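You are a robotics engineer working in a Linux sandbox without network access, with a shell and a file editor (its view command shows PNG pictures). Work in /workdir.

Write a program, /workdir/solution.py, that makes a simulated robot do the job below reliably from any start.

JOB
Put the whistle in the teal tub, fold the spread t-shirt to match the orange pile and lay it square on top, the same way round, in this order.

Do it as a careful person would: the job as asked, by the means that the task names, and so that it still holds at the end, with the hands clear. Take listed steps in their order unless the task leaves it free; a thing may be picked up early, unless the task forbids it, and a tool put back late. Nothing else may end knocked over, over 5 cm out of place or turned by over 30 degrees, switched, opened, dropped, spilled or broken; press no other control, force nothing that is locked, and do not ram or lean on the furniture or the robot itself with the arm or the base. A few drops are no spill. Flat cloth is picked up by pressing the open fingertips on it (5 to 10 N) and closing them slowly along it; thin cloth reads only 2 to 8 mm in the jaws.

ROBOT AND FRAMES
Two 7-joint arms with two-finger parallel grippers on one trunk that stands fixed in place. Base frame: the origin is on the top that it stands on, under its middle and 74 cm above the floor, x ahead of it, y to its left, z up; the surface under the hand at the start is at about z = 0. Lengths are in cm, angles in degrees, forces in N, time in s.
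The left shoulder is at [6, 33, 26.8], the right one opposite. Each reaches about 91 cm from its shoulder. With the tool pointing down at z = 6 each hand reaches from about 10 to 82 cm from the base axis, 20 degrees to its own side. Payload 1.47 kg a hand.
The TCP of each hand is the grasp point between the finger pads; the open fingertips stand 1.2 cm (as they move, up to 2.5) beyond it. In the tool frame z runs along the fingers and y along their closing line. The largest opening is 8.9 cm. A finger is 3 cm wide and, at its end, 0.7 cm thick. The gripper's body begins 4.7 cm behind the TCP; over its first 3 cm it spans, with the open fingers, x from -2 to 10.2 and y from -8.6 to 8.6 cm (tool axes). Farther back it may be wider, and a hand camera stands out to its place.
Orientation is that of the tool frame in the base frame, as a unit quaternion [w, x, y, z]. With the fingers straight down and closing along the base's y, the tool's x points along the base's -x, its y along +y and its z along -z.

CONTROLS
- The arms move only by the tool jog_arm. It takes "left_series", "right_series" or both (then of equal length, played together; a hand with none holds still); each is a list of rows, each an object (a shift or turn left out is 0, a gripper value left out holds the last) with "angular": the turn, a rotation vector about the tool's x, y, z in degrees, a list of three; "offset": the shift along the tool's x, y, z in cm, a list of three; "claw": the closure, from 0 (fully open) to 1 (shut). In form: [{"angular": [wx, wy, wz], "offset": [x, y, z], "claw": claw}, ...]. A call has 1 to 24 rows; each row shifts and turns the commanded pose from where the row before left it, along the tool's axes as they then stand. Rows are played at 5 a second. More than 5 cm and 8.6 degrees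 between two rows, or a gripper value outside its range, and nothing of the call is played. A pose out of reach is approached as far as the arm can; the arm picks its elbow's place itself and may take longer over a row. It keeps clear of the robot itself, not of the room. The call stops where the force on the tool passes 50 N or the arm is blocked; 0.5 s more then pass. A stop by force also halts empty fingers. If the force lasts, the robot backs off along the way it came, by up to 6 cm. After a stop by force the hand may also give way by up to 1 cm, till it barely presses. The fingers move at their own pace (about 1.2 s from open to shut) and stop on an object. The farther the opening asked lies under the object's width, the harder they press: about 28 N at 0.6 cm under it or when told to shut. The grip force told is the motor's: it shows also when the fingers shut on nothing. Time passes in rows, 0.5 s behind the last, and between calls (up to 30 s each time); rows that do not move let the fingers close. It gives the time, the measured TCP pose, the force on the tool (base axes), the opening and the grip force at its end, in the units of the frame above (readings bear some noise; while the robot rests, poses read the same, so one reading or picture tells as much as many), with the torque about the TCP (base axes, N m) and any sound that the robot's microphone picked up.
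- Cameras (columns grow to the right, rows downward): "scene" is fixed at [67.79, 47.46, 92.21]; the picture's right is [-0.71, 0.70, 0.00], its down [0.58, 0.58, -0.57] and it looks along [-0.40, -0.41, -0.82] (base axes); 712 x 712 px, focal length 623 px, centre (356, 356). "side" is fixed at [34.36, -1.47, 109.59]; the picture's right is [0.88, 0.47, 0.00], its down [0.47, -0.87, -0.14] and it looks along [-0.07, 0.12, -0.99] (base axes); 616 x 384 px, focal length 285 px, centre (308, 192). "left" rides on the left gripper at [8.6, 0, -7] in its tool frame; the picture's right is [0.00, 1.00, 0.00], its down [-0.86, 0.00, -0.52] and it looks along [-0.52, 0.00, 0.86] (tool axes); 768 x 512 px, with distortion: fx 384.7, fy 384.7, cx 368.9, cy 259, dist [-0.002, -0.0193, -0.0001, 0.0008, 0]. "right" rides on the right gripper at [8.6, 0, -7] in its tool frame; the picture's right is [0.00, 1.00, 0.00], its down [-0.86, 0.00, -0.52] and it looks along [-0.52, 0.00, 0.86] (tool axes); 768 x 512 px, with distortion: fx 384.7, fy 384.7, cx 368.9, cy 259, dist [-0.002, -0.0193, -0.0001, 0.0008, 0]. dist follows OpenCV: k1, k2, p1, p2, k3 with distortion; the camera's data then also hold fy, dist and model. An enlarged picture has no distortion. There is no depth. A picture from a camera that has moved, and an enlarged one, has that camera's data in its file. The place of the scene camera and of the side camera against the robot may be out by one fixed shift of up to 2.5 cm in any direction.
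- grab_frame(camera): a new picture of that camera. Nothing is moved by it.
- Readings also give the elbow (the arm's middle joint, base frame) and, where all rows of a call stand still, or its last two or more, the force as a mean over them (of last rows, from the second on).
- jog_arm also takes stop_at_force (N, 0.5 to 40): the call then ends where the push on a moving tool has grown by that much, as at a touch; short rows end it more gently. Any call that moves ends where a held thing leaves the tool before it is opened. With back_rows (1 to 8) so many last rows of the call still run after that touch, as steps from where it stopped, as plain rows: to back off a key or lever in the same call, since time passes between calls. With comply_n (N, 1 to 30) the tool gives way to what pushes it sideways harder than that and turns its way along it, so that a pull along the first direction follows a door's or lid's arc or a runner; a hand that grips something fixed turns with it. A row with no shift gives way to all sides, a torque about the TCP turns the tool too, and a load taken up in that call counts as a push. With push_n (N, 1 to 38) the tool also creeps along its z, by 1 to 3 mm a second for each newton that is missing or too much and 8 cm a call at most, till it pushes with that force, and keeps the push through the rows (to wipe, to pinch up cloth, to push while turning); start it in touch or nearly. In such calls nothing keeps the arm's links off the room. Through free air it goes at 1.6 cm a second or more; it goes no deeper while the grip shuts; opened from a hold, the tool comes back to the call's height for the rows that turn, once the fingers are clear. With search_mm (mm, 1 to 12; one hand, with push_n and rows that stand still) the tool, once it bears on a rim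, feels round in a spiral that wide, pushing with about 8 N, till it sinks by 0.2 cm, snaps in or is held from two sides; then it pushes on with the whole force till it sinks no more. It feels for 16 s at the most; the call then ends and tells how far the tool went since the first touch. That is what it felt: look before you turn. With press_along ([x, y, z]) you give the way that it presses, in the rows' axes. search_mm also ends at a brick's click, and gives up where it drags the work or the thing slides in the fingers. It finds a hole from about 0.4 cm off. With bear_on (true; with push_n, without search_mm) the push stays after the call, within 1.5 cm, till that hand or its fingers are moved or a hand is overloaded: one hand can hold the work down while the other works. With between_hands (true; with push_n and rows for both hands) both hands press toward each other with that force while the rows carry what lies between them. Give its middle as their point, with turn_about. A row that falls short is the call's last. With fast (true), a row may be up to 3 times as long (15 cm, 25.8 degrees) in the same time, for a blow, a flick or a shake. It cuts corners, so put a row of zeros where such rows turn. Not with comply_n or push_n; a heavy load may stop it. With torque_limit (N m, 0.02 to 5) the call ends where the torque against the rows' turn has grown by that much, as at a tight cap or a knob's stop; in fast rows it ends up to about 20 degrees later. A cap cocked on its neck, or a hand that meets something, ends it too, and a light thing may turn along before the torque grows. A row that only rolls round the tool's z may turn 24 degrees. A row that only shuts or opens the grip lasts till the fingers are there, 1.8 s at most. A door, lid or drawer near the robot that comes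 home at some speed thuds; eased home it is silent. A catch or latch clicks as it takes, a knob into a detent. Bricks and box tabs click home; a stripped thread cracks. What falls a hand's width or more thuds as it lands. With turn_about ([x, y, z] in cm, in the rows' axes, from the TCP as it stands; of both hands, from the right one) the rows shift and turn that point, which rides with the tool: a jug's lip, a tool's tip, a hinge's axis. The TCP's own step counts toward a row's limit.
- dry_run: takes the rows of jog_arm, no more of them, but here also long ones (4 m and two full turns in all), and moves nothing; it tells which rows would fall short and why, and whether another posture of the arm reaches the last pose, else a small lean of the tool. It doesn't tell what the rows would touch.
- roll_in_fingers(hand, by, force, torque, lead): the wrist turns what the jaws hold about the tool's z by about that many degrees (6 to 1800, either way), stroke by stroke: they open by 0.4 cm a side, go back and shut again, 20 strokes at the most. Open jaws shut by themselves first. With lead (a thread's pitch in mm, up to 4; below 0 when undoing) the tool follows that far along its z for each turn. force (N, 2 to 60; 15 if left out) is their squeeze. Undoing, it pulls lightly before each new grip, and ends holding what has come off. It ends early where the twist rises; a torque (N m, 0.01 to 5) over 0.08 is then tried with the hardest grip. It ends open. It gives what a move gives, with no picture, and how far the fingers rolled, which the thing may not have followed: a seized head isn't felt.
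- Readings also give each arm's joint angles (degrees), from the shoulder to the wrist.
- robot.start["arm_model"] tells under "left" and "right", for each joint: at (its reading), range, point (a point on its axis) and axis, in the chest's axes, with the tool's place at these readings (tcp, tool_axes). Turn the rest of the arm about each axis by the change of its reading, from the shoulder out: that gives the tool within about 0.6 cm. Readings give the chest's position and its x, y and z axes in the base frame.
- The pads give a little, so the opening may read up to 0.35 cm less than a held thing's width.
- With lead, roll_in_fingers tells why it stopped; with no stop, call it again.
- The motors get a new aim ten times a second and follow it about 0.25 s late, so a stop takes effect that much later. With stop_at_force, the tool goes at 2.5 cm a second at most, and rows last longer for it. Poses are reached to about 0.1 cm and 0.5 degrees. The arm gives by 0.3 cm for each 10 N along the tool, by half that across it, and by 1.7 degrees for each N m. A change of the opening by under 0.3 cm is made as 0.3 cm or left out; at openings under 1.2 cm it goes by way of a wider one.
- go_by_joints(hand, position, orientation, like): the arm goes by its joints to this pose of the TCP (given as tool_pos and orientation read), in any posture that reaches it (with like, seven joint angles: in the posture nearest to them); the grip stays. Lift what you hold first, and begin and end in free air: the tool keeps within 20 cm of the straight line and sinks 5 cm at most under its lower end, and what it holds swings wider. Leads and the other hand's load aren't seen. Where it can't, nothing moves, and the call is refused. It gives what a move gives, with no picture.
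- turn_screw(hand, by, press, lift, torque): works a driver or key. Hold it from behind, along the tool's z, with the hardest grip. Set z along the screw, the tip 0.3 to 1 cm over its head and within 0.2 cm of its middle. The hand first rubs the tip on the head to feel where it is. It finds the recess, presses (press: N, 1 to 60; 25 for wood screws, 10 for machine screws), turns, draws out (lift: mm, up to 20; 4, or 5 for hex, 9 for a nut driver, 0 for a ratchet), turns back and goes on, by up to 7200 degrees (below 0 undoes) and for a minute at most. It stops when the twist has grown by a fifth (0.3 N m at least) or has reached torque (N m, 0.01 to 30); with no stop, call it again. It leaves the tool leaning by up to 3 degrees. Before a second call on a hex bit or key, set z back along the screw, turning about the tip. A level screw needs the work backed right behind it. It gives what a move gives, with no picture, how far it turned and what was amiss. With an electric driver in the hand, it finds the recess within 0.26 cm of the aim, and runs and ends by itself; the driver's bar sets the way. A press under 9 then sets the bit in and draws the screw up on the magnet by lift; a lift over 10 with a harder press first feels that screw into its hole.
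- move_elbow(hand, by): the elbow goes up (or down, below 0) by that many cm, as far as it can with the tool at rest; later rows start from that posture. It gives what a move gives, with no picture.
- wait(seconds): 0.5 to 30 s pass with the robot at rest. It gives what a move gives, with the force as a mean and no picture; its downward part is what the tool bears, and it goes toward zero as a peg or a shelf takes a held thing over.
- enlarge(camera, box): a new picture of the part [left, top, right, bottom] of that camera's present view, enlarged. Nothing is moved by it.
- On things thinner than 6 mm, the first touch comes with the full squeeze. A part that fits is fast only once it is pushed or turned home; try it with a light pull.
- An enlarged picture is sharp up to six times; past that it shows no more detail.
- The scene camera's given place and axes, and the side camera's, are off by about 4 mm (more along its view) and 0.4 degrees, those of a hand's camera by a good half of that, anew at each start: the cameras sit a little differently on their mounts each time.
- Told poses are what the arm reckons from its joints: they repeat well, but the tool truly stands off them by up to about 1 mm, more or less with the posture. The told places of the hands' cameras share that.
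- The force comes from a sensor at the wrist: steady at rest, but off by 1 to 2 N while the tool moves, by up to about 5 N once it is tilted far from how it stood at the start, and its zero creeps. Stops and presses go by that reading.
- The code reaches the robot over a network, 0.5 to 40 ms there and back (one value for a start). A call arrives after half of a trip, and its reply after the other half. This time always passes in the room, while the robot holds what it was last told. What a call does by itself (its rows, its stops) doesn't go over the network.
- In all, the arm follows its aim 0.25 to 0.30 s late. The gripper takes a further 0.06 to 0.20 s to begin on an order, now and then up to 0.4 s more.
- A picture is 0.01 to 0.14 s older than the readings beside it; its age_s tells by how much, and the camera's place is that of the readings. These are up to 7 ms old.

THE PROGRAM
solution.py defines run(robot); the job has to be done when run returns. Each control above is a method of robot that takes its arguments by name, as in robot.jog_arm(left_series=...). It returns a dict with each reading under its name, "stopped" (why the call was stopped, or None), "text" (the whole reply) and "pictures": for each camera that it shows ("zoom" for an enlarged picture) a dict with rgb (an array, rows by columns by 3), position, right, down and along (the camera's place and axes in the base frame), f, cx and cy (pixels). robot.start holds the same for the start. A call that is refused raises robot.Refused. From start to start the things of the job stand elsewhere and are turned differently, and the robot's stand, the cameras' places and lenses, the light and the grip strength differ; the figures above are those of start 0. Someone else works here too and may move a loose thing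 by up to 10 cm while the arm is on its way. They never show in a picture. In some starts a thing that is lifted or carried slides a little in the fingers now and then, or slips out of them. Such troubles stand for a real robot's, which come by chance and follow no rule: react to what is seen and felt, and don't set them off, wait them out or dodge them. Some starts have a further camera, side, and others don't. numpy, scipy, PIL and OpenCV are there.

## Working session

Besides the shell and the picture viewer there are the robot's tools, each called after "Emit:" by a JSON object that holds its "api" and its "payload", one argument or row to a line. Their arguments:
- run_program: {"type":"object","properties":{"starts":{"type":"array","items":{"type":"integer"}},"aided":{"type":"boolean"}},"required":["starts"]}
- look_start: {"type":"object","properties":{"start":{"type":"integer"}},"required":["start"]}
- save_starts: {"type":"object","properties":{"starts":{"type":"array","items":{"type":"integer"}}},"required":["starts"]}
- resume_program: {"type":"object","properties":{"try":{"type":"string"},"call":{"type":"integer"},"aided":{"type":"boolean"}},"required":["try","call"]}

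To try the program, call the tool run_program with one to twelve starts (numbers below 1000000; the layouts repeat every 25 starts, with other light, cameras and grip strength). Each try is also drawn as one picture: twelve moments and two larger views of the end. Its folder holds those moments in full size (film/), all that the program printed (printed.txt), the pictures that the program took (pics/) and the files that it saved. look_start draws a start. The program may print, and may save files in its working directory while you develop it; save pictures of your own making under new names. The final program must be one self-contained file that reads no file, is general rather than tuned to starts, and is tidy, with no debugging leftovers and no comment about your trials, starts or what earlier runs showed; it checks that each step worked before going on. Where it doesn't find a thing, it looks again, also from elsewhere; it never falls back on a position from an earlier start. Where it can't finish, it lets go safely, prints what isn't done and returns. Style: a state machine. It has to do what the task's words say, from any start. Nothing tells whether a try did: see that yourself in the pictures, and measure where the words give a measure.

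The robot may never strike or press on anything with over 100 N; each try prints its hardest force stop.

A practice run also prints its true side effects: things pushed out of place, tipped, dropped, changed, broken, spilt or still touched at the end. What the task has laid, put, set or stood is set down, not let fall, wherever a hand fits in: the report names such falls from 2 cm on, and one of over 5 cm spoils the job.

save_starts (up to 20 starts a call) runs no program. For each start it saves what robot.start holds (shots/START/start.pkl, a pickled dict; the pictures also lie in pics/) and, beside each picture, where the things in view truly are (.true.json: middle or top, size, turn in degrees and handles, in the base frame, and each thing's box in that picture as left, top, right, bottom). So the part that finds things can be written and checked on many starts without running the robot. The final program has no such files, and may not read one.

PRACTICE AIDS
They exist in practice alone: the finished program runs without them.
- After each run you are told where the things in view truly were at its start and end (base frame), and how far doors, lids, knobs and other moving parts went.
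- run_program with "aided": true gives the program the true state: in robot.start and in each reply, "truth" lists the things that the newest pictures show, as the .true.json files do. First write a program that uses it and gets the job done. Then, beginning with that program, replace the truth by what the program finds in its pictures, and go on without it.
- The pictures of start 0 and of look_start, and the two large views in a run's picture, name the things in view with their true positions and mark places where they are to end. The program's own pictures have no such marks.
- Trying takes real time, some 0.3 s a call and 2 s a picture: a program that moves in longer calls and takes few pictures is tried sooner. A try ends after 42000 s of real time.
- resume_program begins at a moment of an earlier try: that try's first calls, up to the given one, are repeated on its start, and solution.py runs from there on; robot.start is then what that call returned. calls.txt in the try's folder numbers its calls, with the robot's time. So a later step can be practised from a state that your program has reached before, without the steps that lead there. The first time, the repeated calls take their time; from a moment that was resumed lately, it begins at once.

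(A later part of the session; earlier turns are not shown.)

View /workdir/view/j.png

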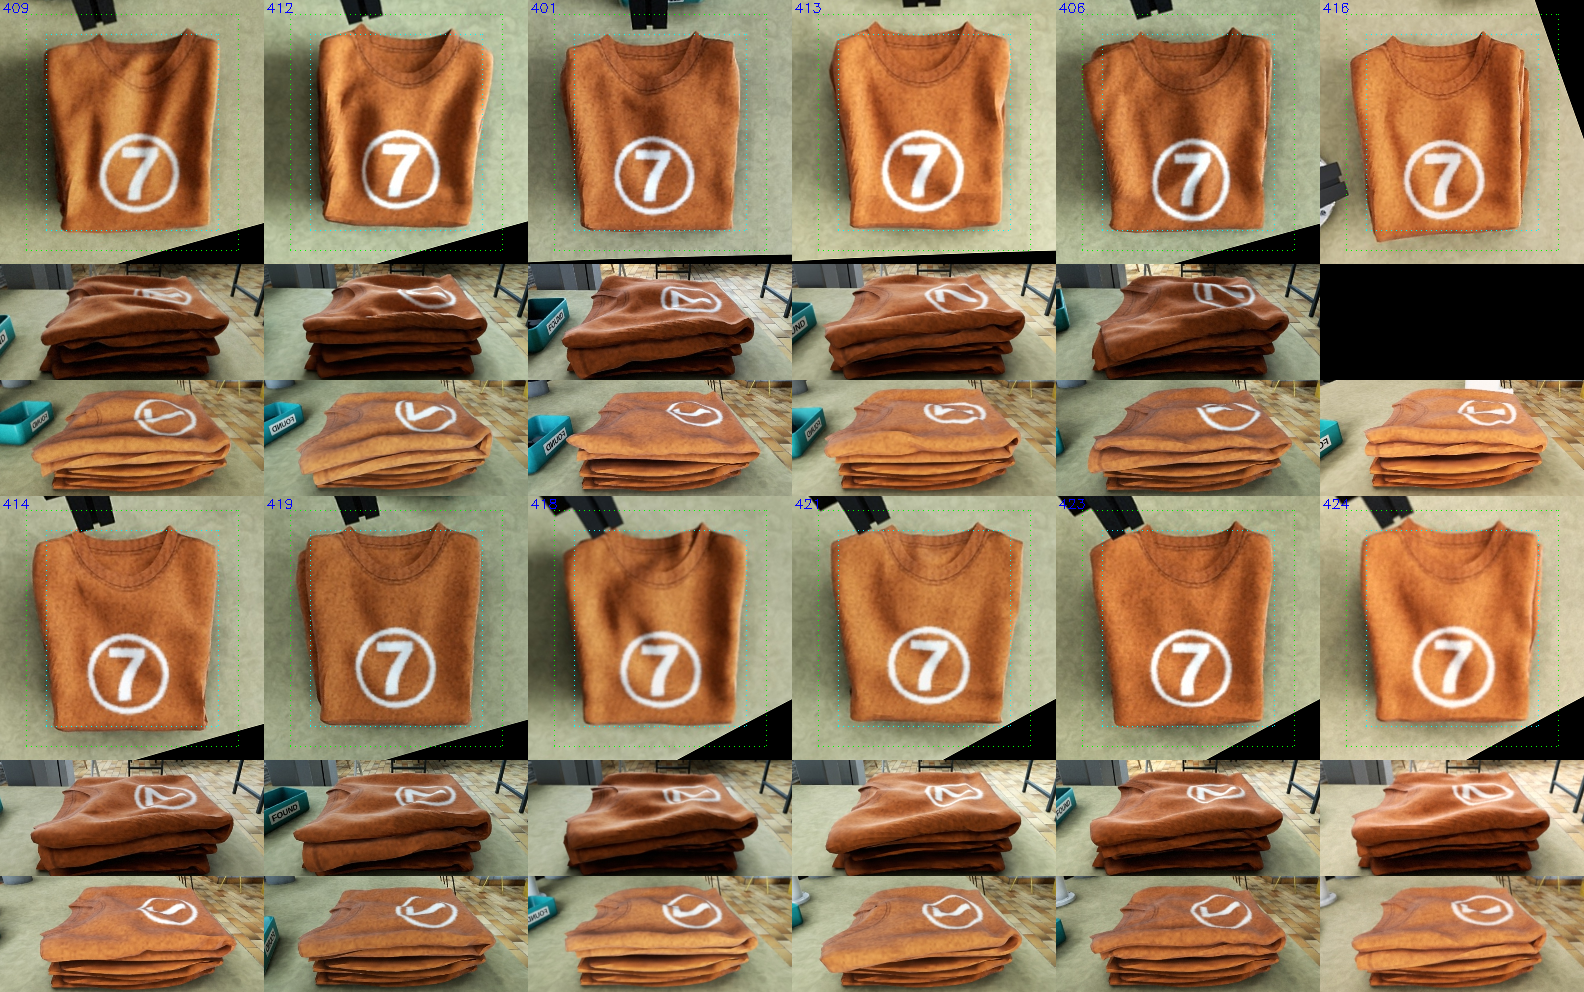

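```bash
cd /workdir; grep -l 'miss [123]\.' runs/014*/log.txt; sed -n 3,14p runs/014_start413/log.txt | cut -c1-210; echo; grep -B3 -A4 'miss 2.02' runs/014*/log.txt | cut -c18-240; echo; grep -B4 -A3 'miss 3.32' runs/014*/log.txt | cut -c18-240; echo;  grep -B3 -A3 'miss 1.02' runs/014*/log.txt | cut -c18-240; echo; grep -B3 -A3 'would meet' runs/014_start416/log.txt | cut -c1-240
```

```text
runs/014_start406/log.txt
runs/014_start423/log.txt
[9] FIND_WHISTLE t=13.6 real=86 l [37.7,35.4,36.6] F[-0.2,0.4,0.1] w0.0 J[-21,-47,10,137,10,72,-10] | r [38.0,-23.0,45.0] F[-0.5,-0.1,-0.2] w0.0 J[21,-40,1,122,-8,78,23]
sighted [37.95, -39.07, 0.0] 146.2
[12] PICK_WHISTLE t=15.7 real=106 l [38.0,23.0,45.0] F[-0.2,0.1,0.0] w0.0 J[22,-40,1,122,-8,78,23] | r [38.0,-23.0,45.0] F[-0.5,-0.2,-0.2] w0.0 J[21,-40,1,122,-8,78,23]
layout 13 {'LANDING_DRAG': 4.0}
close left (180, 30) [37.62, -38.98, 0.0] 146.77 False
[20] grasp t=28.6 real=200 l [37.1,-38.7,3.4] F[-0.2,0.2,0.1] w2.16 J[72,64,-4,60,-26,35,56]
[21] PUT_IN_TUB t=29.9 real=212 l [31.8,-35.2,14.4] F[-0.3,0.1,0.3] w2.16 J[76,41,-4,81,-27,38,59] | r [26.0,-52.0,45.0] F[-0.1,0.0,-0.1] w0.0 J[-44,-33,1,110,0,103,1]
tub [21.51, 32.25, 0.0] 84.29 12.36 7.43
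!! stopped in row 13 (left hand): the force on the tool changed by as much as was asked; the commanded pose now lies on the row's line, as far along as the tool got []
[26] down t=36.8 real=269 l [22.2,32.2,3.9] F[-0.3,0.1,0.8] w2.16 J[4,-23,-1,174,-1,48,-2]
  aimed [22.17, 32.19, 4.62]
[28] CHECK_TUB t=39.4 real=284 l [26.0,32.0,15.6] F[-0.1,-0.1,0.3] w3.08 J[4,-34,-1,158,0,75,-2] | r [26.0,-52.0,45.0] F[-0.1,-0.2,-0.3] w0.0 J[-44,-33,1,110,0,103,1]

/log.txt-[45] PUT_IN_TUB t=61.3 real=432 l [29.8,21.0,14.0] F[-0.2,-0.2,0.1] w2.16 J[-17,-48,44,162,36,62,-28] | r [26.0,-51.9,45.0] F[0.4,0.0,0.1] w0.0 J[-44,-33,0,110,0,104,1]
/log.txt-tub [17.99, 47.91, 0.0] 125.13 12.47 7.75
/log.txt-!! stopped in row 11 (left hand): the force on the tool changed by as much as was asked; the commanded pose now lies on the row's line, as far along as the tool got []
/log.txt:!! miss 2.02
/log.txt-[50] down t=67.4 real=485 l [18.1,47.9,5.3] F[-0.1,-0.2,0.1] w2.16 J[-86,-30,43,170,26,51,-5]
/log.txt-  aimed [18.12, 48.0, 4.08]
/log.txt-[52] CHECK_TUB t=69.7 real=497 l [19.9,50.2,15.2] F[-0.1,-0.2,0.1] w3.1 J[-87,-41,35,158,20,73,-5] | r [26.0,-51.9,45.0] F[0.2,0.0,0.2] w0.0 J[-44,-33,0,110,0,104,1]
/log.txt-black in tub 8.08

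/log.txt-[20] grasp t=30.3 real=219 l [25.6,-29.2,2.7] F[0.2,0.1,0.0] w2.16 J[73,50,-1,77,1,54,89]
/log.txt-[21] PUT_IN_TUB t=31.6 real=229 l [25.6,-29.1,14.0] F[-0.1,0.0,0.3] w2.16 J[73,41,-1,73,1,66,89] | r [26.0,-51.9,45.0] F[0.2,0.1,0.2] w0.0 J[-44,-33,0,110,0,103,1]
/log.txt-tub [18.17, 57.89, 0.0] 99.04 12.06 7.48
/log.txt-!! stopped in row 8 (left hand): the force on the tool changed by as much as was asked; the commanded pose now lies on the row's line, as far along as the tool got []
/log.txt:!! miss 3.32
/log.txt-[26] down t=38.3 real=285 l [17.7,57.9,5.7] F[0.2,-0.1,0.0] w2.16 J[-17,-27,-57,166,-40,37,-13]
/log.txt-  aimed [17.69, 57.81, 3.14]
/log.txt-[27] PUT_IN_TUB t=39.5 real=293 l [17.7,57.8,14.3] F[0.1,0.0,0.1] w2.16 J[-22,-45,-44,160,-34,60,-14] | r [25.9,-52.0,45.0] F[0.1,-0.4,0.4] w0.0 J[-44,-33,0,110,0,103,1]

/log.txt-[27] PUT_IN_TUB t=39.5 real=293 l [17.7,57.8,14.3] F[0.1,0.0,0.1] w2.16 J[-22,-45,-44,160,-34,60,-14] | r [25.9,-52.0,45.0] F[0.1,-0.4,0.4] w0.0 J[-44,-33,0,110,0,103,1]
/log.txt-tub [18.31, 58.08, 0.0] 99.46 11.94 7.61
/log.txt-!! stopped in row 13 (left hand): the force on the tool changed by as much as was asked; the commanded pose now lies on the row's line, as far along as the tool got []
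/log.txt:!! miss 1.02
/log.txt-[32] down t=46.2 real=345 l [18.4,57.7,3.4] F[0.1,-0.1,0.2] w2.16 J[-115,-18,60,166,36,28,12]
/log.txt-  aimed [18.38, 57.67, 3.14]
/log.txt-[34] CHECK_TUB t=48.7 real=362 l [18.4,57.6,14.1] F[-0.1,0.3,0.1] w3.07 J[-106,-44,43,160,33,59,10] | r [25.9,-52.0,45.0] F[0.1,-0.3,0.2] w0.0 J[-44,-33,0,110,0,103,1]

laying 18.25 ((50, 10), (40, 0)) [-0.83, -0.56, 0.0]
[93] LAY_ON_PILE t=132.1 real=4158 l [47.4,-40.6,33.6] F[-0.7,-1.0,-1.0] w0.61 J[66,56,-24,40,50,45,-41] | r [47.9,-54.5,33.5] F[-0.1,0.5,-0.5] w0.67 J[3,-2,-29,102,-2,80,63]
[94] laid t=137.1 real=4459 l [19.2,-38.0,8.2] F[-0.5,-1.2,-0.8] w0.61 J[67,44,14,100,1,-2,-17] | r [19.4,-51.5,8.0] F[1.6,0.3,2.1] w0.67 J[-24,-42,-40,174,-36,47,59]
!! None ['left hand out of reach, approached as far as the arm can: row 1 (row 1: the arm would meet the other arm; short by 3.3 cm and 0.0 degrees)']
!! miss 13.77
[100] CHECK_STACK t=147.6 real=4890 l [19.2,-37.8,8.4] F[-0.5,-0.7,-0.7] w2.21 J[66,43,15,101,1,-2,-17] | r [4.2,-61.7,22.5] F[0.1,-0.2,0.0] w2.21 J[-21,-68,-51,145,-46,92,42]
pile [27.27, -52.81, 0.0] 184.87 25.92 21.12 5.8
```

```bash
cd /workdir && wc -l src/*.py && cat src/a_motion.py
```

```text
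  298 src/a_motion.py
  339 src/b_sight.py
  562 src/c_job.py
   63 src/z_dbg.py
 1262 total
"""Puts the whistle in the teal tub, then folds the spread t-shirt and lays it on the pile.

Both hands pinch a long fold line and lift it, so that the side and its sleeve swing under the body.
With both sides under, they pinch the strip across its middle; it hangs doubled and is laid on the pile.
Lengths are in cm, angles in degrees, forces in N.
"""
import math
import pickle, time  #dbg
from enum import Enum, auto
from itertools import product

import cv2
import numpy as np
from scipy import ndimage
from scipy.spatial.transform import Rotation

HANDS = ("left", "right")
SIDE = {"left": 1.0, "right": -1.0}
UP = np.array([0.0, 0.0, 1.0])
LEVEL = np.array([1.0, 1.0, 0.0])

FULL_OPENING = 8.88
TIP = 2.5
FINGER_HALF = 1.5
WRIST_BACK, WRIST_ASIDE = 24.7, 7.6
ARM_FOLDED, ARM_STRETCHED = 16.5, 63.9
CAMERA = np.array([8.6, 0.0, -7.0])
HAND_CORNERS = np.array([[11.2, 2.2, -5.0], [11.2, -2.2, -5.0], [-6.5, 2.5, -7.7], [-6.5, -2.5, -7.7],
                         [0.0, 5.5, -4.7], [0.0, -5.5, -4.7]])


class Trouble(Exception):
    """A step cannot be finished."""


# ---------------------------------------------------------------- geometry

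def vec(x, y, z=0.0):
    return np.array([x, y, z], float)


def unit(v):
    return np.asarray(v, float) / np.linalg.norm(v)


def apart(a, b):
    """The level distance between points."""
    return np.linalg.norm((np.asarray(a) - b) * LEVEL, axis=-1)


def heading(degrees):
    return vec(math.cos(math.radians(degrees)), math.sin(math.radians(degrees)))


def bearing(v):
    return math.degrees(math.atan2(v[1], v[0]))


def wrap(degrees):
    return (degrees + 180.0) % 360.0 - 180.0


def turn(axis, degrees):
    return Rotation.from_rotvec(unit(axis) * math.radians(degrees)).as_matrix()


def upright(camera_side):
    """Fingers straight down, the hand camera on the given side, the jaws closing across it."""
    x = unit(camera_side)
    return np.column_stack([x, np.cross(-UP, x), -UP])


def leaning(axes, toward, degrees):
    """The same hand with its fingers swung by some degrees toward a level direction."""
    return turn(np.cross(toward, UP), degrees) @ axes


def at_tips(point, axes):
    """The tool pose that has the lowest part of the fingertips at a point."""
    sine = -axes[2, 0]
    aside = FINGER_HALF * float(np.clip(sine * math.sqrt(2), -1, 1))
    lift = (FINGER_HALF - abs(aside)) * abs(sine)
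    return point + lift * UP - TIP * axes[:, 2] - aside * axes[:, 0], axes


def shifted(pose, by):
    return pose[0] + by, pose[1]


def backed(pose, distance):
    return shifted(pose, -distance * pose[1][:, 2])


def hovering(pose, height=11.0):
    """The pose drawn back along its fingers till it is so much higher."""
    return backed(pose, height / -pose[1][2, 2])


def reach_of_tips(opening):
    """How far the fingertips stand beyond the TCP; they swing on an arc."""
    return math.sqrt(5.5 ** 2 - (opening / 2 - 0.85) ** 2) - 2.95


def claw_for(opening):
    return float(np.clip(1.0 - opening / FULL_OPENING, 0.0, 1.0))


class Frame:
    """A level frame; on a garment u runs from the collar to the hem and v across."""

    def __init__(self, origin, degrees):
        self.origin = vec(origin[0], origin[1])
        self.degrees = degrees
        self.u, self.v = heading(degrees), heading(degrees + 90)

    def point(self, u, v, z=0.0):
        return self.origin + np.multiply.outer(u, self.u) + np.multiply.outer(v, self.v) + z * UP

    def local(self, points):
        d = np.asarray(points, float) - self.origin
        return d @ self.u, d @ self.v

    def along(self, u, offset, slope):
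        """The frame on the line v = offset + slope * u, with its origin at u."""
        return Frame(self.point(u, offset + slope * u), self.degrees + math.degrees(math.atan(slope)))


WORLD = Frame((0, 0), 0)


# ---------------------------------------------------------------- motion

class Arms:
    def __init__(self, robot):
        self.robot = robot
        self.state = robot.start
        height = robot.start["chest position"][2]
        self.shoulder = {h: vec(*robot.start["arm_model"][h]["point"][0][:2], height) for h in HANDS}
        self.n = 0; self.t0 = time.time()  #dbg

    def call(self, name, **arguments):
        self.n += 1  #dbg
        reply = getattr(self.robot, name)(**arguments)
        if "left_tool_pos" in reply:
            self.state = reply
        return reply

    def pose(self, hand):
        w, x, y, z = self.state[hand + "_orientation"]
        return np.array(self.state[hand + "_tool_pos"], float), Rotation.from_quat([x, y, z, w]).as_matrix()

    def opening(self, hand):
        return self.state[hand + "_gripper_width"]

    def force(self, hand):
        return np.array(self.state.get(hand + "_mean force", self.state[hand + "_force"]), float)

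    def outward(self, hand, point):
        return unit((point - self.shoulder[hand]) * LEVEL)

    def in_reach(self, hand, pose):
        """Whether the arm spans the way to a pose, neither stretched nor folded to its end."""
        p, axes = pose
        to_wrist = p - WRIST_BACK * axes[:, 2] - self.shoulder[hand]
        along = to_wrist @ axes[:, 2]
        span = math.hypot(along, np.linalg.norm(to_wrist - along * axes[:, 2]) - WRIST_ASIDE)
        return ARM_FOLDED <= span <= ARM_STRETCHED

    def wrist_roll(self, hand, pose):
        """How far the wrist has to roll from its middle position, where the camera points outward."""
        return abs(wrap(bearing(np.cross(pose[1][:, 1] * LEVEL, -UP)) - bearing(self.outward(hand, pose[0]))))

    def passes_other_arm(self, hand, pose):
        """Whether the arm, stretched out to a pose, stays clear of the other arm's foot."""
        wrist = backed(pose, WRIST_BACK)[0]
        links = np.vstack([np.linspace(self.shoulder[hand], wrist, 40), np.linspace(wrist, pose[0], 20)])
        return apart(links, self.shoulder[HANDS[hand == "left"]]).min() > 13.0

    def rows(self, paths, step, claw=None):
        """Rows that lead each hand through its poses, all hands in step."""
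        now = {h: self.pose(h) for h in paths}
        series = {h: [] for h in paths}
        for goals in zip(*paths.values()):
            legs = {h: (p - now[h][0], Rotation.from_matrix(now[h][1].T @ axes).as_rotvec())
                    for h, (p, axes) in zip(paths, goals)}
            count = max(math.ceil(max(np.linalg.norm(shift) / step, math.degrees(np.linalg.norm(spin)) / 8.0, 1))
                        for shift, spin in legs.values())
            for h, (shift, spin) in legs.items():
                p, axes = now[h]
                for _ in range(count):
                    row = {"offset": (axes.T @ shift / count).tolist(), "angular": np.degrees(spin / count).tolist()}
                    if claw is not None:
                        row["claw"] = claw
                    series[h].append(row)
                    axes = axes @ Rotation.from_rotvec(spin / count).as_matrix()
                now[h] = (p + shift, axes)
        return series

    def play(self, series, **options):
        for first in range(0, len(next(iter(series.values()))), 24):
            part = {h + "_series": rows[first:first + 24] for h, rows in series.items()}
            reply = self.call("jog_arm", **part, **options)
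            if reply["stopped"] or "out of reach" in reply["text"]:
                note("!!", reply["stopped"], [l for l in reply["text"].split("\n") if "out of reach" in l])  #dbg
                return

    def move(self, paths, step=4.8, opening=None, **options):
        """Follows the paths; tells whether every hand has arrived."""
        self.play(self.rows(paths, step, None if opening is None else claw_for(opening)), **options)
        miss = max(np.linalg.norm(self.pose(h)[0] - path[-1][0]) for h, path in paths.items())
        if miss > 0.7: note("!! miss", miss)  #dbg
        return miss < 0.7

    def move_together(self, stations, **options):
        return self.move({h: [station[h] for station in stations] for h in stations[0]}, **options)

    def could_move(self, hand, pose):
        reply = self.call("dry_run", **{hand + "_series": self.rows({hand: [pose]}, 50.0)[hand][:24]})
        if "every row is in reach" not in reply["text"]: note("!! dry", reply["text"])  #dbg
        return "every row is in reach" in reply["text"]

    def jaws(self, hands, opening):
        self.play({h: [{"claw": claw_for(opening)}] for h in hands})

    def posture(self, hand, pose):
        """Joint angles near the arm's plain, elbow-up posture for a pose."""
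        p, axes = pose
        azimuth = -SIDE[hand] * bearing(p - 20 * axes[:, 2] - self.shoulder[hand])
        camera = -SIDE[hand] * bearing(np.cross(axes[:, 1] * LEVEL, -UP))
        return [azimuth, 0.0, 0.0, 110.0, 0.0, 70.0, float(np.clip(wrap(azimuth - camera), -170, 170))]

    def travel(self, hand, pose):
        """Goes through free air to a pose; tells whether the hand has arrived."""
        p, axes = pose
        now = self.pose(hand)
        if np.linalg.norm(now[0] - p) < 0.3 and np.trace(now[1].T @ axes) > 2.999:
            return True
        x, y, z, w = Rotation.from_matrix(axes).as_quat()
        try:
            self.call("go_by_joints", hand=hand, position=p.tolist(), orientation=[w, x, y, z],
                      like=self.posture(hand, pose))
        except self.robot.Refused:
            note("!! refused", hand, p.round(1), axes[:, 0].round(2), axes[:, 2].round(2))  #dbg
            return False
        if self.state["stopped"]: note("!! travel", self.state["stopped"])  #dbg
        return np.linalg.norm(self.pose(hand)[0] - p) < 1.0

    def travel_all(self, poses):
        """Brings each hand to its pose; one that is barred tries again after the other."""
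        waiting = [h for h in poses if not self.travel(h, poses[h])]
        return all([self.travel(h, poses[h]) for h in waiting])

    def rise(self, hands, height):
        """Draws low hands back along their fingers and up to a height."""
        paths = {}
        for h in hands:
            if self.pose(h)[0][2] < height - 1:
                p, axes = backed(self.pose(h), 2.5)
                paths[h] = [(p + UP, axes), (vec(p[0], p[1], max(height, p[2] + 1)) - 4 * axes[:, 2] * LEVEL, axes)]
        if paths:
            self.move(paths)

    def press(self, poses, opening, force):
        """Sets the open fingertips down and lowers them till each hand bears on what lies below."""
        if not self.move({h: [shifted(pose, 1.5 * UP)] for h, pose in poses.items()}, opening=opening):
            return False
        free = {h: self.force(h)[2] for h in poses}
        self.move({h: [pose] for h, pose in poses.items()})
        for _ in range(10):
            felt = {h: self.force(h)[2] - free[h] for h in poses}
            note("     press", {h: (round(felt[h], 1), round(float(self.pose(h)[0][2]), 2)) for h in poses})  #dbg
            if all(abs(f - force) < 2.0 for f in felt.values()):
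                return True
            sink = {h: 0.3 if f < 1.5 else float(np.clip((force - f) * 0.045, -0.4, 0.25)) for h, f in felt.items()}
            self.play({h: [{"offset": (self.pose(h)[1].T @ (-sink[h] * UP)).tolist()}] for h in poses})
        return all(2.0 < f < 14.0 for f in felt.values())

    def pinch(self, poses, opening, drift=np.zeros(3), count=4):
        """Presses the fingertips on the cloth and shuts them along it; tells whether each hand holds cloth."""
        if not self.press(poses, opening, 7.0):
            return False
        widths = np.linspace(opening, 0.0, count + 1)
        series = {}
        for h in poses:
            axes = self.pose(h)[1]
            series[h] = []
            for before, after in zip(widths, widths[1:]):
                shift = drift / count + (reach_of_tips(before) - reach_of_tips(after)) * axes[:, 2]
                series[h].append({"offset": (axes.T @ shift + 0.001).tolist(), "claw": claw_for(after)})
            series[h].append({"offset": [0.0, 0.0, 0.0]})
        self.play(series)
        return self.hold_cloth(poses)

    def hold_cloth(self, hands):
        return all(self.opening(h) > 0.12 for h in hands)

    def look(self, hand):
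        return View(self.call("grab_frame", camera=hand)["pictures"][hand], self.opening(hand))
```

```bash
cd /workdir && cat src/b_sight.py
```

```text
# ---------------------------------------------------------------- sight

WHISTLE_HEIGHT = 1.8
TUB_HEIGHT, TUB_WALL = 4.0, 0.45


class View:
    """A picture from a hand's camera, with that hand's own fingers masked out."""

    def __init__(self, picture, opening):
        self.rgb = np.asarray(picture["rgb"])
        self.position = np.asarray(picture["position"], float)
        self.axes = np.column_stack([picture["right"], picture["down"], picture["along"]]).astype(float)
        self.f = np.array([picture["f"], picture.get("fy", picture["f"])], float)
        self.centre = np.array([picture["cx"], picture["cy"]], float)
        self.dist = np.asarray(picture.get("dist", np.zeros(5)), float)
        self.clear = np.ones(self.rgb.shape[:2], np.uint8)
        gap = max(0.0, 14 * opening - 6)
        finger = np.array([(gap, 32), (32 + 17 * opening, 32), (38 + 19.5 * opening, 78), (54 + 19.5 * opening, 78),
                           (64 + 23 * opening, 135), (82 + 23 * opening, 135), (107 + 22 * opening, 175),
                           (250 + 14 * opening, 254), (gap, 254)])
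        for mirror in (1, -1):
            cv2.fillPoly(self.clear, [np.int32(self.centre + finger * [mirror, 1])], 0)

    def pixels(self, points):
        local = (points - self.position) @ self.axes
        depth = np.maximum(local[..., 2], 1e-3)
        x, y = local[..., 0] / depth, local[..., 1] / depth
        k1, k2, p1, p2, k3 = self.dist
        r2 = np.minimum(x * x + y * y, 3.0)
        gain = 1 + r2 * (k1 + r2 * (k2 + r2 * k3))
        x, y = (x * gain + 2 * p1 * x * y + p2 * (r2 + 2 * x * x),
                y * gain + p1 * (r2 + 2 * y * y) + 2 * p2 * x * y)
        return np.clip(x * self.f[0] + self.centre[0], -9, 9999), np.clip(y * self.f[1] + self.centre[1], -9, 9999)

    def sample(self, points):
        """The colours seen at a grid of points, and which of them are in sight."""
        column, row = (np.float32(a - 0.5) for a in self.pixels(points))
        colours = cv2.remap(self.rgb, column, row, cv2.INTER_LINEAR, borderMode=cv2.BORDER_REPLICATE)
        seen = cv2.remap(self.clear, column, row, cv2.INTER_NEAREST) > 0
        return cv2.GaussianBlur(colours.astype(np.float32), (0, 0), 0.7), seen


def orangeness(colours):
    return (colours[..., 0] - colours[..., 1]) / (colours.sum(-1) + 25.0)


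def tealness(colours):
    return (np.minimum(colours[..., 1], colours[..., 2]) - colours[..., 0]) / (colours.sum(-1) + 12.0)


class Plan:
    """A top view of a level patch at some height, put together from several pictures."""

    def __init__(self, views, x_range, y_range, z, cell):
        self.cell = cell
        grid = np.meshgrid(np.arange(*x_range, cell), np.arange(*y_range, cell), indexing="ij")
        self.points = WORLD.point(*grid, z)
        self.samples = [view.sample(self.points) for view in views]
        self.sightings = np.sum([seen for _, seen in self.samples], axis=0)
        self.seen = self.sightings > 0

    @classmethod
    def around(cls, views, middle, radius, z, cell):
        x, y = middle[:2]
        return cls(views, (x - radius, x + radius), (y - radius, y + radius), z, cell)

    @classmethod
    def of_table(cls, views, z=0.4, cell=0.2):
        return cls(views, (-3, 67), (-78, 78), z, cell)

    def mean(self, measure):
        return np.sum([measure(colours) * seen for colours, seen in self.samples], axis=0) / np.maximum(self.sightings, 1)

    def cloth(self):
        score = self.mean(orangeness)
        if not (score > 0.15).any():
            return score > 0.15
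        level = np.median(score[score > 0.15])
        core = ndimage.binary_opening(score > 0.75 * level, iterations=max(1, round(0.6 / self.cell)))
        core |= ndimage.binary_closing(core, np.ones((3, 3)), iterations=round(1.4 / self.cell))
        rim = ndimage.binary_dilation(core, np.ones((3, 3)), iterations=max(1, round(0.8 / self.cell)))
        return ndimage.binary_fill_holes(rim & (score > 0.48 * level))

    def blobs(self, mask, least):
        """The connected parts of a mask with at least so many square cm, the largest first."""
        labels, _ = ndimage.label(mask)
        areas = np.bincount(labels.ravel())[1:] * self.cell ** 2
        return [labels == k + 1 for k in np.argsort(-areas) if areas[k] >= least]

    def area(self, mask):
        return mask.sum() * self.cell ** 2

    def middle(self, mask):
        return self.points[mask].mean(0) * LEVEL

    def nearest(self, masks, point):
        return min(masks, key=lambda mask: apart(self.middle(mask), point), default=None)


def hull_of(mask):
    filled = np.zeros(mask.shape, np.uint8)
    cv2.fillConvexPoly(filled, cv2.convexHull(np.argwhere(mask)[:, ::-1].astype(np.int32)), 1)
    return filled > 0


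class Box:
    """The smallest level rectangle round some points; its frame's u runs the long way."""

    def __init__(self, points):
        middle, (a, b), degrees = cv2.minAreaRect(np.float32(points[:, :2]))
        self.frame = Frame(middle, degrees if a >= b else degrees + 90)
        self.middle, self.length, self.width = self.frame.origin, max(a, b), min(a, b)

    def holds(self, points, margin=0.0):
        u, v = self.frame.local(points)
        return (np.abs(u) < self.length / 2 + margin) & (np.abs(v) < self.width / 2 + margin)


def locate_tub(views):
    plan = Plan.of_table(views, TUB_HEIGHT / 2, 0.3)
    teal = np.any([seen & (tealness(colours) > 0.1) for colours, seen in plan.samples], axis=0)
    blobs = plan.blobs(ndimage.binary_opening(teal, iterations=2), 25)
    return Box(plan.points[blobs[0]]) if blobs else None


def measure_tub(view, near):
    """The tub's footprint: what its outline covers both at the table's level and at its rim's."""
    covered = True
    for z in (0.0, TUB_HEIGHT):
        plan = Plan.around([view], near, 22, z, 0.1)
        blobs = plan.blobs(ndimage.binary_opening(plan.mean(tealness) > 0.1, iterations=2), 20)
        if not blobs:
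            return None
        covered = covered & hull_of(blobs[0])
    return Box(plan.points[covered]) if plan.area(covered) > 30 else None


def black_area_in(view, tub):
    """How many square cm on the tub's floor are dark and much less teal than the rest of it."""
    plan = Plan.around([view], tub.middle, 8, WHISTLE_HEIGHT, 0.1)
    colours, seen = plan.samples[0]
    colours = cv2.GaussianBlur(colours, (0, 0), 1.5)
    floor = seen & tub.holds(plan.points, -TUB_WALL)
    greyness = (colours[..., 0] + 1) / (colours[..., 1:].min(-1) + 6)
    level = np.median(greyness[floor])
    black = floor & (greyness > level + 0.25 * (1 - level)) & (colours.max(-1) < 130)
    return plan.area(ndimage.binary_opening(black, iterations=3))


class Whistle:
    """A black shape of the whistle's size, with its round barrel and the way its mouthpiece points."""

    def __init__(self, plan, mask):
        self.box = Box(plan.points[mask])
        depth = ndimage.distance_transform_edt(mask)
        self.barrel = plan.middle(depth > 0.85 * depth.max())
        distance = apart(plan.points, self.barrel)
        self.mouth = unit(plan.middle(mask & (distance > 0.7 * distance[mask].max())) - self.barrel)
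        beside = ndimage.binary_dilation(mask, iterations=round(2.2 / plan.cell))
        self.by_cloth = plan.area(beside & (plan.mean(orangeness) > 0.15)) > 0.5


def whistles_in(plan):
    colours, seen = plan.samples[0]
    red = colours[..., 0]
    ground = cv2.medianBlur(np.uint8(red), 2 * round(4.5 / plan.cell) + 1)
    dark = (red < 0.45 * ground) & (tealness(colours) < 0.13) & (orangeness(colours) < 0.12)
    cut_off = ndimage.binary_dilation(~seen, border_value=1)
    found = []
    for with_shadow in plan.blobs(ndimage.binary_opening(dark & seen), 2.5):
        black = with_shadow & (red < np.median(red[with_shadow]) + 0.12 * ground)
        for mask in plan.blobs(ndimage.binary_fill_holes(black), 2.5)[:1]:
            if plan.area(mask) < 15 and not (mask & cut_off).any():
                whistle = Whistle(plan, mask)
                if 3.3 < whistle.box.length < 7.8 and 1.3 < whistle.box.width < 4.6:
                    found.append(whistle)
    return found


def locate_whistles(views):
    """Whistle shapes on the table, first those on which the most pictures agree."""
    found = [whistles_in(Plan.of_table([view], WHISTLE_HEIGHT / 2, 0.15)) for view in views]
    ranked = []
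    for view, whistles in zip(views, found):
        for whistle in whistles:
            patch = Plan.around(views, whistle.box.middle, 4, WHISTLE_HEIGHT / 2, 1.0)
            votes = sum(1 if any(apart(w.box.middle, whistle.box.middle) < 3 for w in others) else -int(seen.all())
                        for others, (_, seen) in zip(found, patch.samples))
            if votes >= 0:
                ranked.append((-votes, apart(view.position, whistle.barrel), whistle))
    return [whistle for *_, whistle in sorted(ranked, key=lambda entry: entry[:2])]


def line_fit(along, across):
    """A robust line across = offset + slope * along."""
    keep = np.ones(len(along), bool)
    for _ in range(4):
        slope, offset = np.polyfit(along[keep], across[keep], 1)
        error = np.abs(across - offset - slope * along)
        keep = error <= max(0.25, 2.0 * np.median(error))
    return np.array([offset, slope])


class Outline:
    """The outline of a garment, measured in a frame."""
    STEP = 0.4

    def __init__(self, points, frame):
        self.u, self.v = frame.local(points)

    def _edge(self, along, across, sign, low, high):
        stations = np.arange(low, high, self.STEP)
        index = np.round((along - low) / self.STEP).astype(int)
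        inside = (index >= 0) & (index < len(stations))
        ends = np.full(len(stations), -np.inf)
        np.maximum.at(ends, index[inside], sign * across[inside])
        found = np.isfinite(ends)
        if found.sum() < max(2, len(stations) // 2):
            raise Trouble("an edge of the cloth is not where it should be")
        return stations[found], sign * (ends[found] + 0.05)

    def side(self, sign, low, high):
        return self._edge(self.u, self.v, sign, low, high)

    def end(self, sign, low, high):
        return self._edge(self.v, self.u, sign, low, high)

    def half_width(self, sign, low, high):
        return sign * float(np.median(self.side(sign, low, high)[1]))

    def top(self):
        return float(np.percentile(self.u, 0.03))

    def bottom(self):
        return float(np.median(self.end(1, -6, 6)[1]))

    def middle_line(self, low, high):
        return (line_fit(*self.side(1, low, high)) + line_fit(*self.side(-1, low, high))) / 2


def square_frames(plan, mask):
    """The four frames at the middle of a shape along which most of its outline runs straight."""
    edge = plan.points[mask & ~ndimage.binary_erosion(mask)]

    def sharpness(degrees):
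        counts = [np.bincount(((a - a.min()) / 0.2).astype(int)) for a in Frame((0, 0), degrees).local(edge)]
        return sum((ndimage.gaussian_filter1d(c.astype(float), 1.5, mode="constant") ** 2).sum() for c in counts)
    angle = max(np.arange(-45, 45, 0.5), key=sharpness)
    return [Frame(plan.middle(mask), angle + 90 * k) for k in range(4)]


class Shirt:
    """The spread shirt: its frame has the origin on its middle line, level with the collar's tips."""

    def __init__(self, plan, mask):
        points = plan.points[mask]

        def sleeves_ahead(frame):
            u, v = frame.local(points)
            middle = (v.max() + v.min()) / 2
            spread = np.abs(v - middle)
            return -u[spread > 0.9 * spread.max()].mean() - 3 * abs(middle)
        frame = max(square_frames(plan, mask), key=sleeves_ahead)
        for _ in range(2):
            outline = Outline(points, frame)
            top, hem = outline.top(), outline.bottom()
            frame = frame.along(top, *outline.middle_line((top + hem) / 2, hem - 2))
        outline = Outline(points, frame)
        self.frame, self.length = frame, outline.bottom()
        self.half_body = np.mean([outline.half_width(s, self.length / 2, self.length - 2) for s in (1, -1)])
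        self.half_span = (np.percentile(outline.v, 99.98) - np.percentile(outline.v, 0.02)) / 2
        self.top_edge = outline.end(-1, -self.half_body, self.half_body)

    def shoulder(self, v):
        """How far down the top edge lies at a distance from the middle line."""
        return float(np.mean(np.interp([-v, v], *self.top_edge)))


def height_of(views, middle):
    """The height at which two views of a patterned top agree best."""
    def agreement(z):
        (a, seen_a), (b, seen_b) = Plan.around(views, middle, 8, z, 0.15).samples
        a, b = (grey - cv2.GaussianBlur(grey, (0, 0), 8) for grey in (a.sum(-1), b.sum(-1)))
        return np.corrcoef(a[seen_a & seen_b], b[seen_a & seen_b])[0, 1]
    return float(max(np.arange(1.0, 12.0, 0.1), key=agreement))


class Pile:
    """Folded shirts seen from above: the frame's origin is the middle of their collar edge."""

    def __init__(self, views, near, collar_to_hem):
        self.height = height_of(views, near)
        self.top = self.height + 0.5
        plan = Plan.around(views[-1:], near, 25, self.height - 1.0, 0.15)
        blob = plan.nearest(plan.blobs(plan.cloth(), 250), near)
        if blob is None:
            raise Trouble("the pile is not in sight")
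        mask = hull_of(blob)
        self.outline = plan.points[blob & ~ndimage.binary_erosion(blob)]
        printed = ndimage.binary_erosion(mask, iterations=8) & plan.seen & (plan.mean(orangeness) < 0.08)
        if plan.area(printed) > 10 and apart(plan.middle(printed), plan.middle(mask)) > 2:
            collar_to_hem = plan.middle(printed) - plan.middle(mask)
        frame = max(square_frames(plan, mask), key=lambda f: f.u @ collar_to_hem)
        outline = Outline(plan.points[mask], frame)
        self.frame = frame.along(outline.top(), *outline.middle_line(-7, 7))
        self.length = outline.bottom() - outline.top()
        self.width = outline.half_width(1, -7, 7) + outline.half_width(-1, -7, 7)
        self.middle = self.frame.point(self.length / 2, 0)

    def covers(self, points, margin=0.0):
        u, v = self.frame.local(points)
        return (-margin < u) & (u < self.length + margin) & (np.abs(v) < self.width / 2 + margin)

    def floor_at(self, point):
        """The height of what a thing at this point would lie on."""
        return self.top if self.covers(point) else 0.0

    def follow(self, view):
        """Finds the pile again by its far end and sides; tells whether it has been moved."""
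        plan = Plan.around([view], self.middle, 26, self.height - 1.0, 0.15)
        blobs = plan.blobs(plan.cloth() & (self.frame.local(plan.points)[0] > 4), 120)
        save_plan(plan, "follow.jpg", blobs[0] if blobs else None)  #dbg
        if not blobs or plan.area(ndimage.binary_dilation(blobs[0], iterations=3) & ~plan.seen) > 2:
            return False
        mask = hull_of(blobs[0])
        frame = max(square_frames(plan, mask), key=lambda f: f.u @ self.frame.u)
        outline = Outline(plan.points[mask], frame)
        end = outline.bottom()
        width = sum(outline.half_width(side, end - 11, end - 2) for side in (1, -1))
        frame = frame.along(end - self.length, *outline.middle_line(end - 11, end - 2))
        middle = frame.point(self.length / 2, 0)
        note("follow", middle - self.middle, frame.degrees - self.frame.degrees, width)  #dbg
        if apart(middle, self.middle) < 2.0 or abs(width - self.width) > 2.0:
            return False
        self.frame, self.middle = frame, middle
        return True
```

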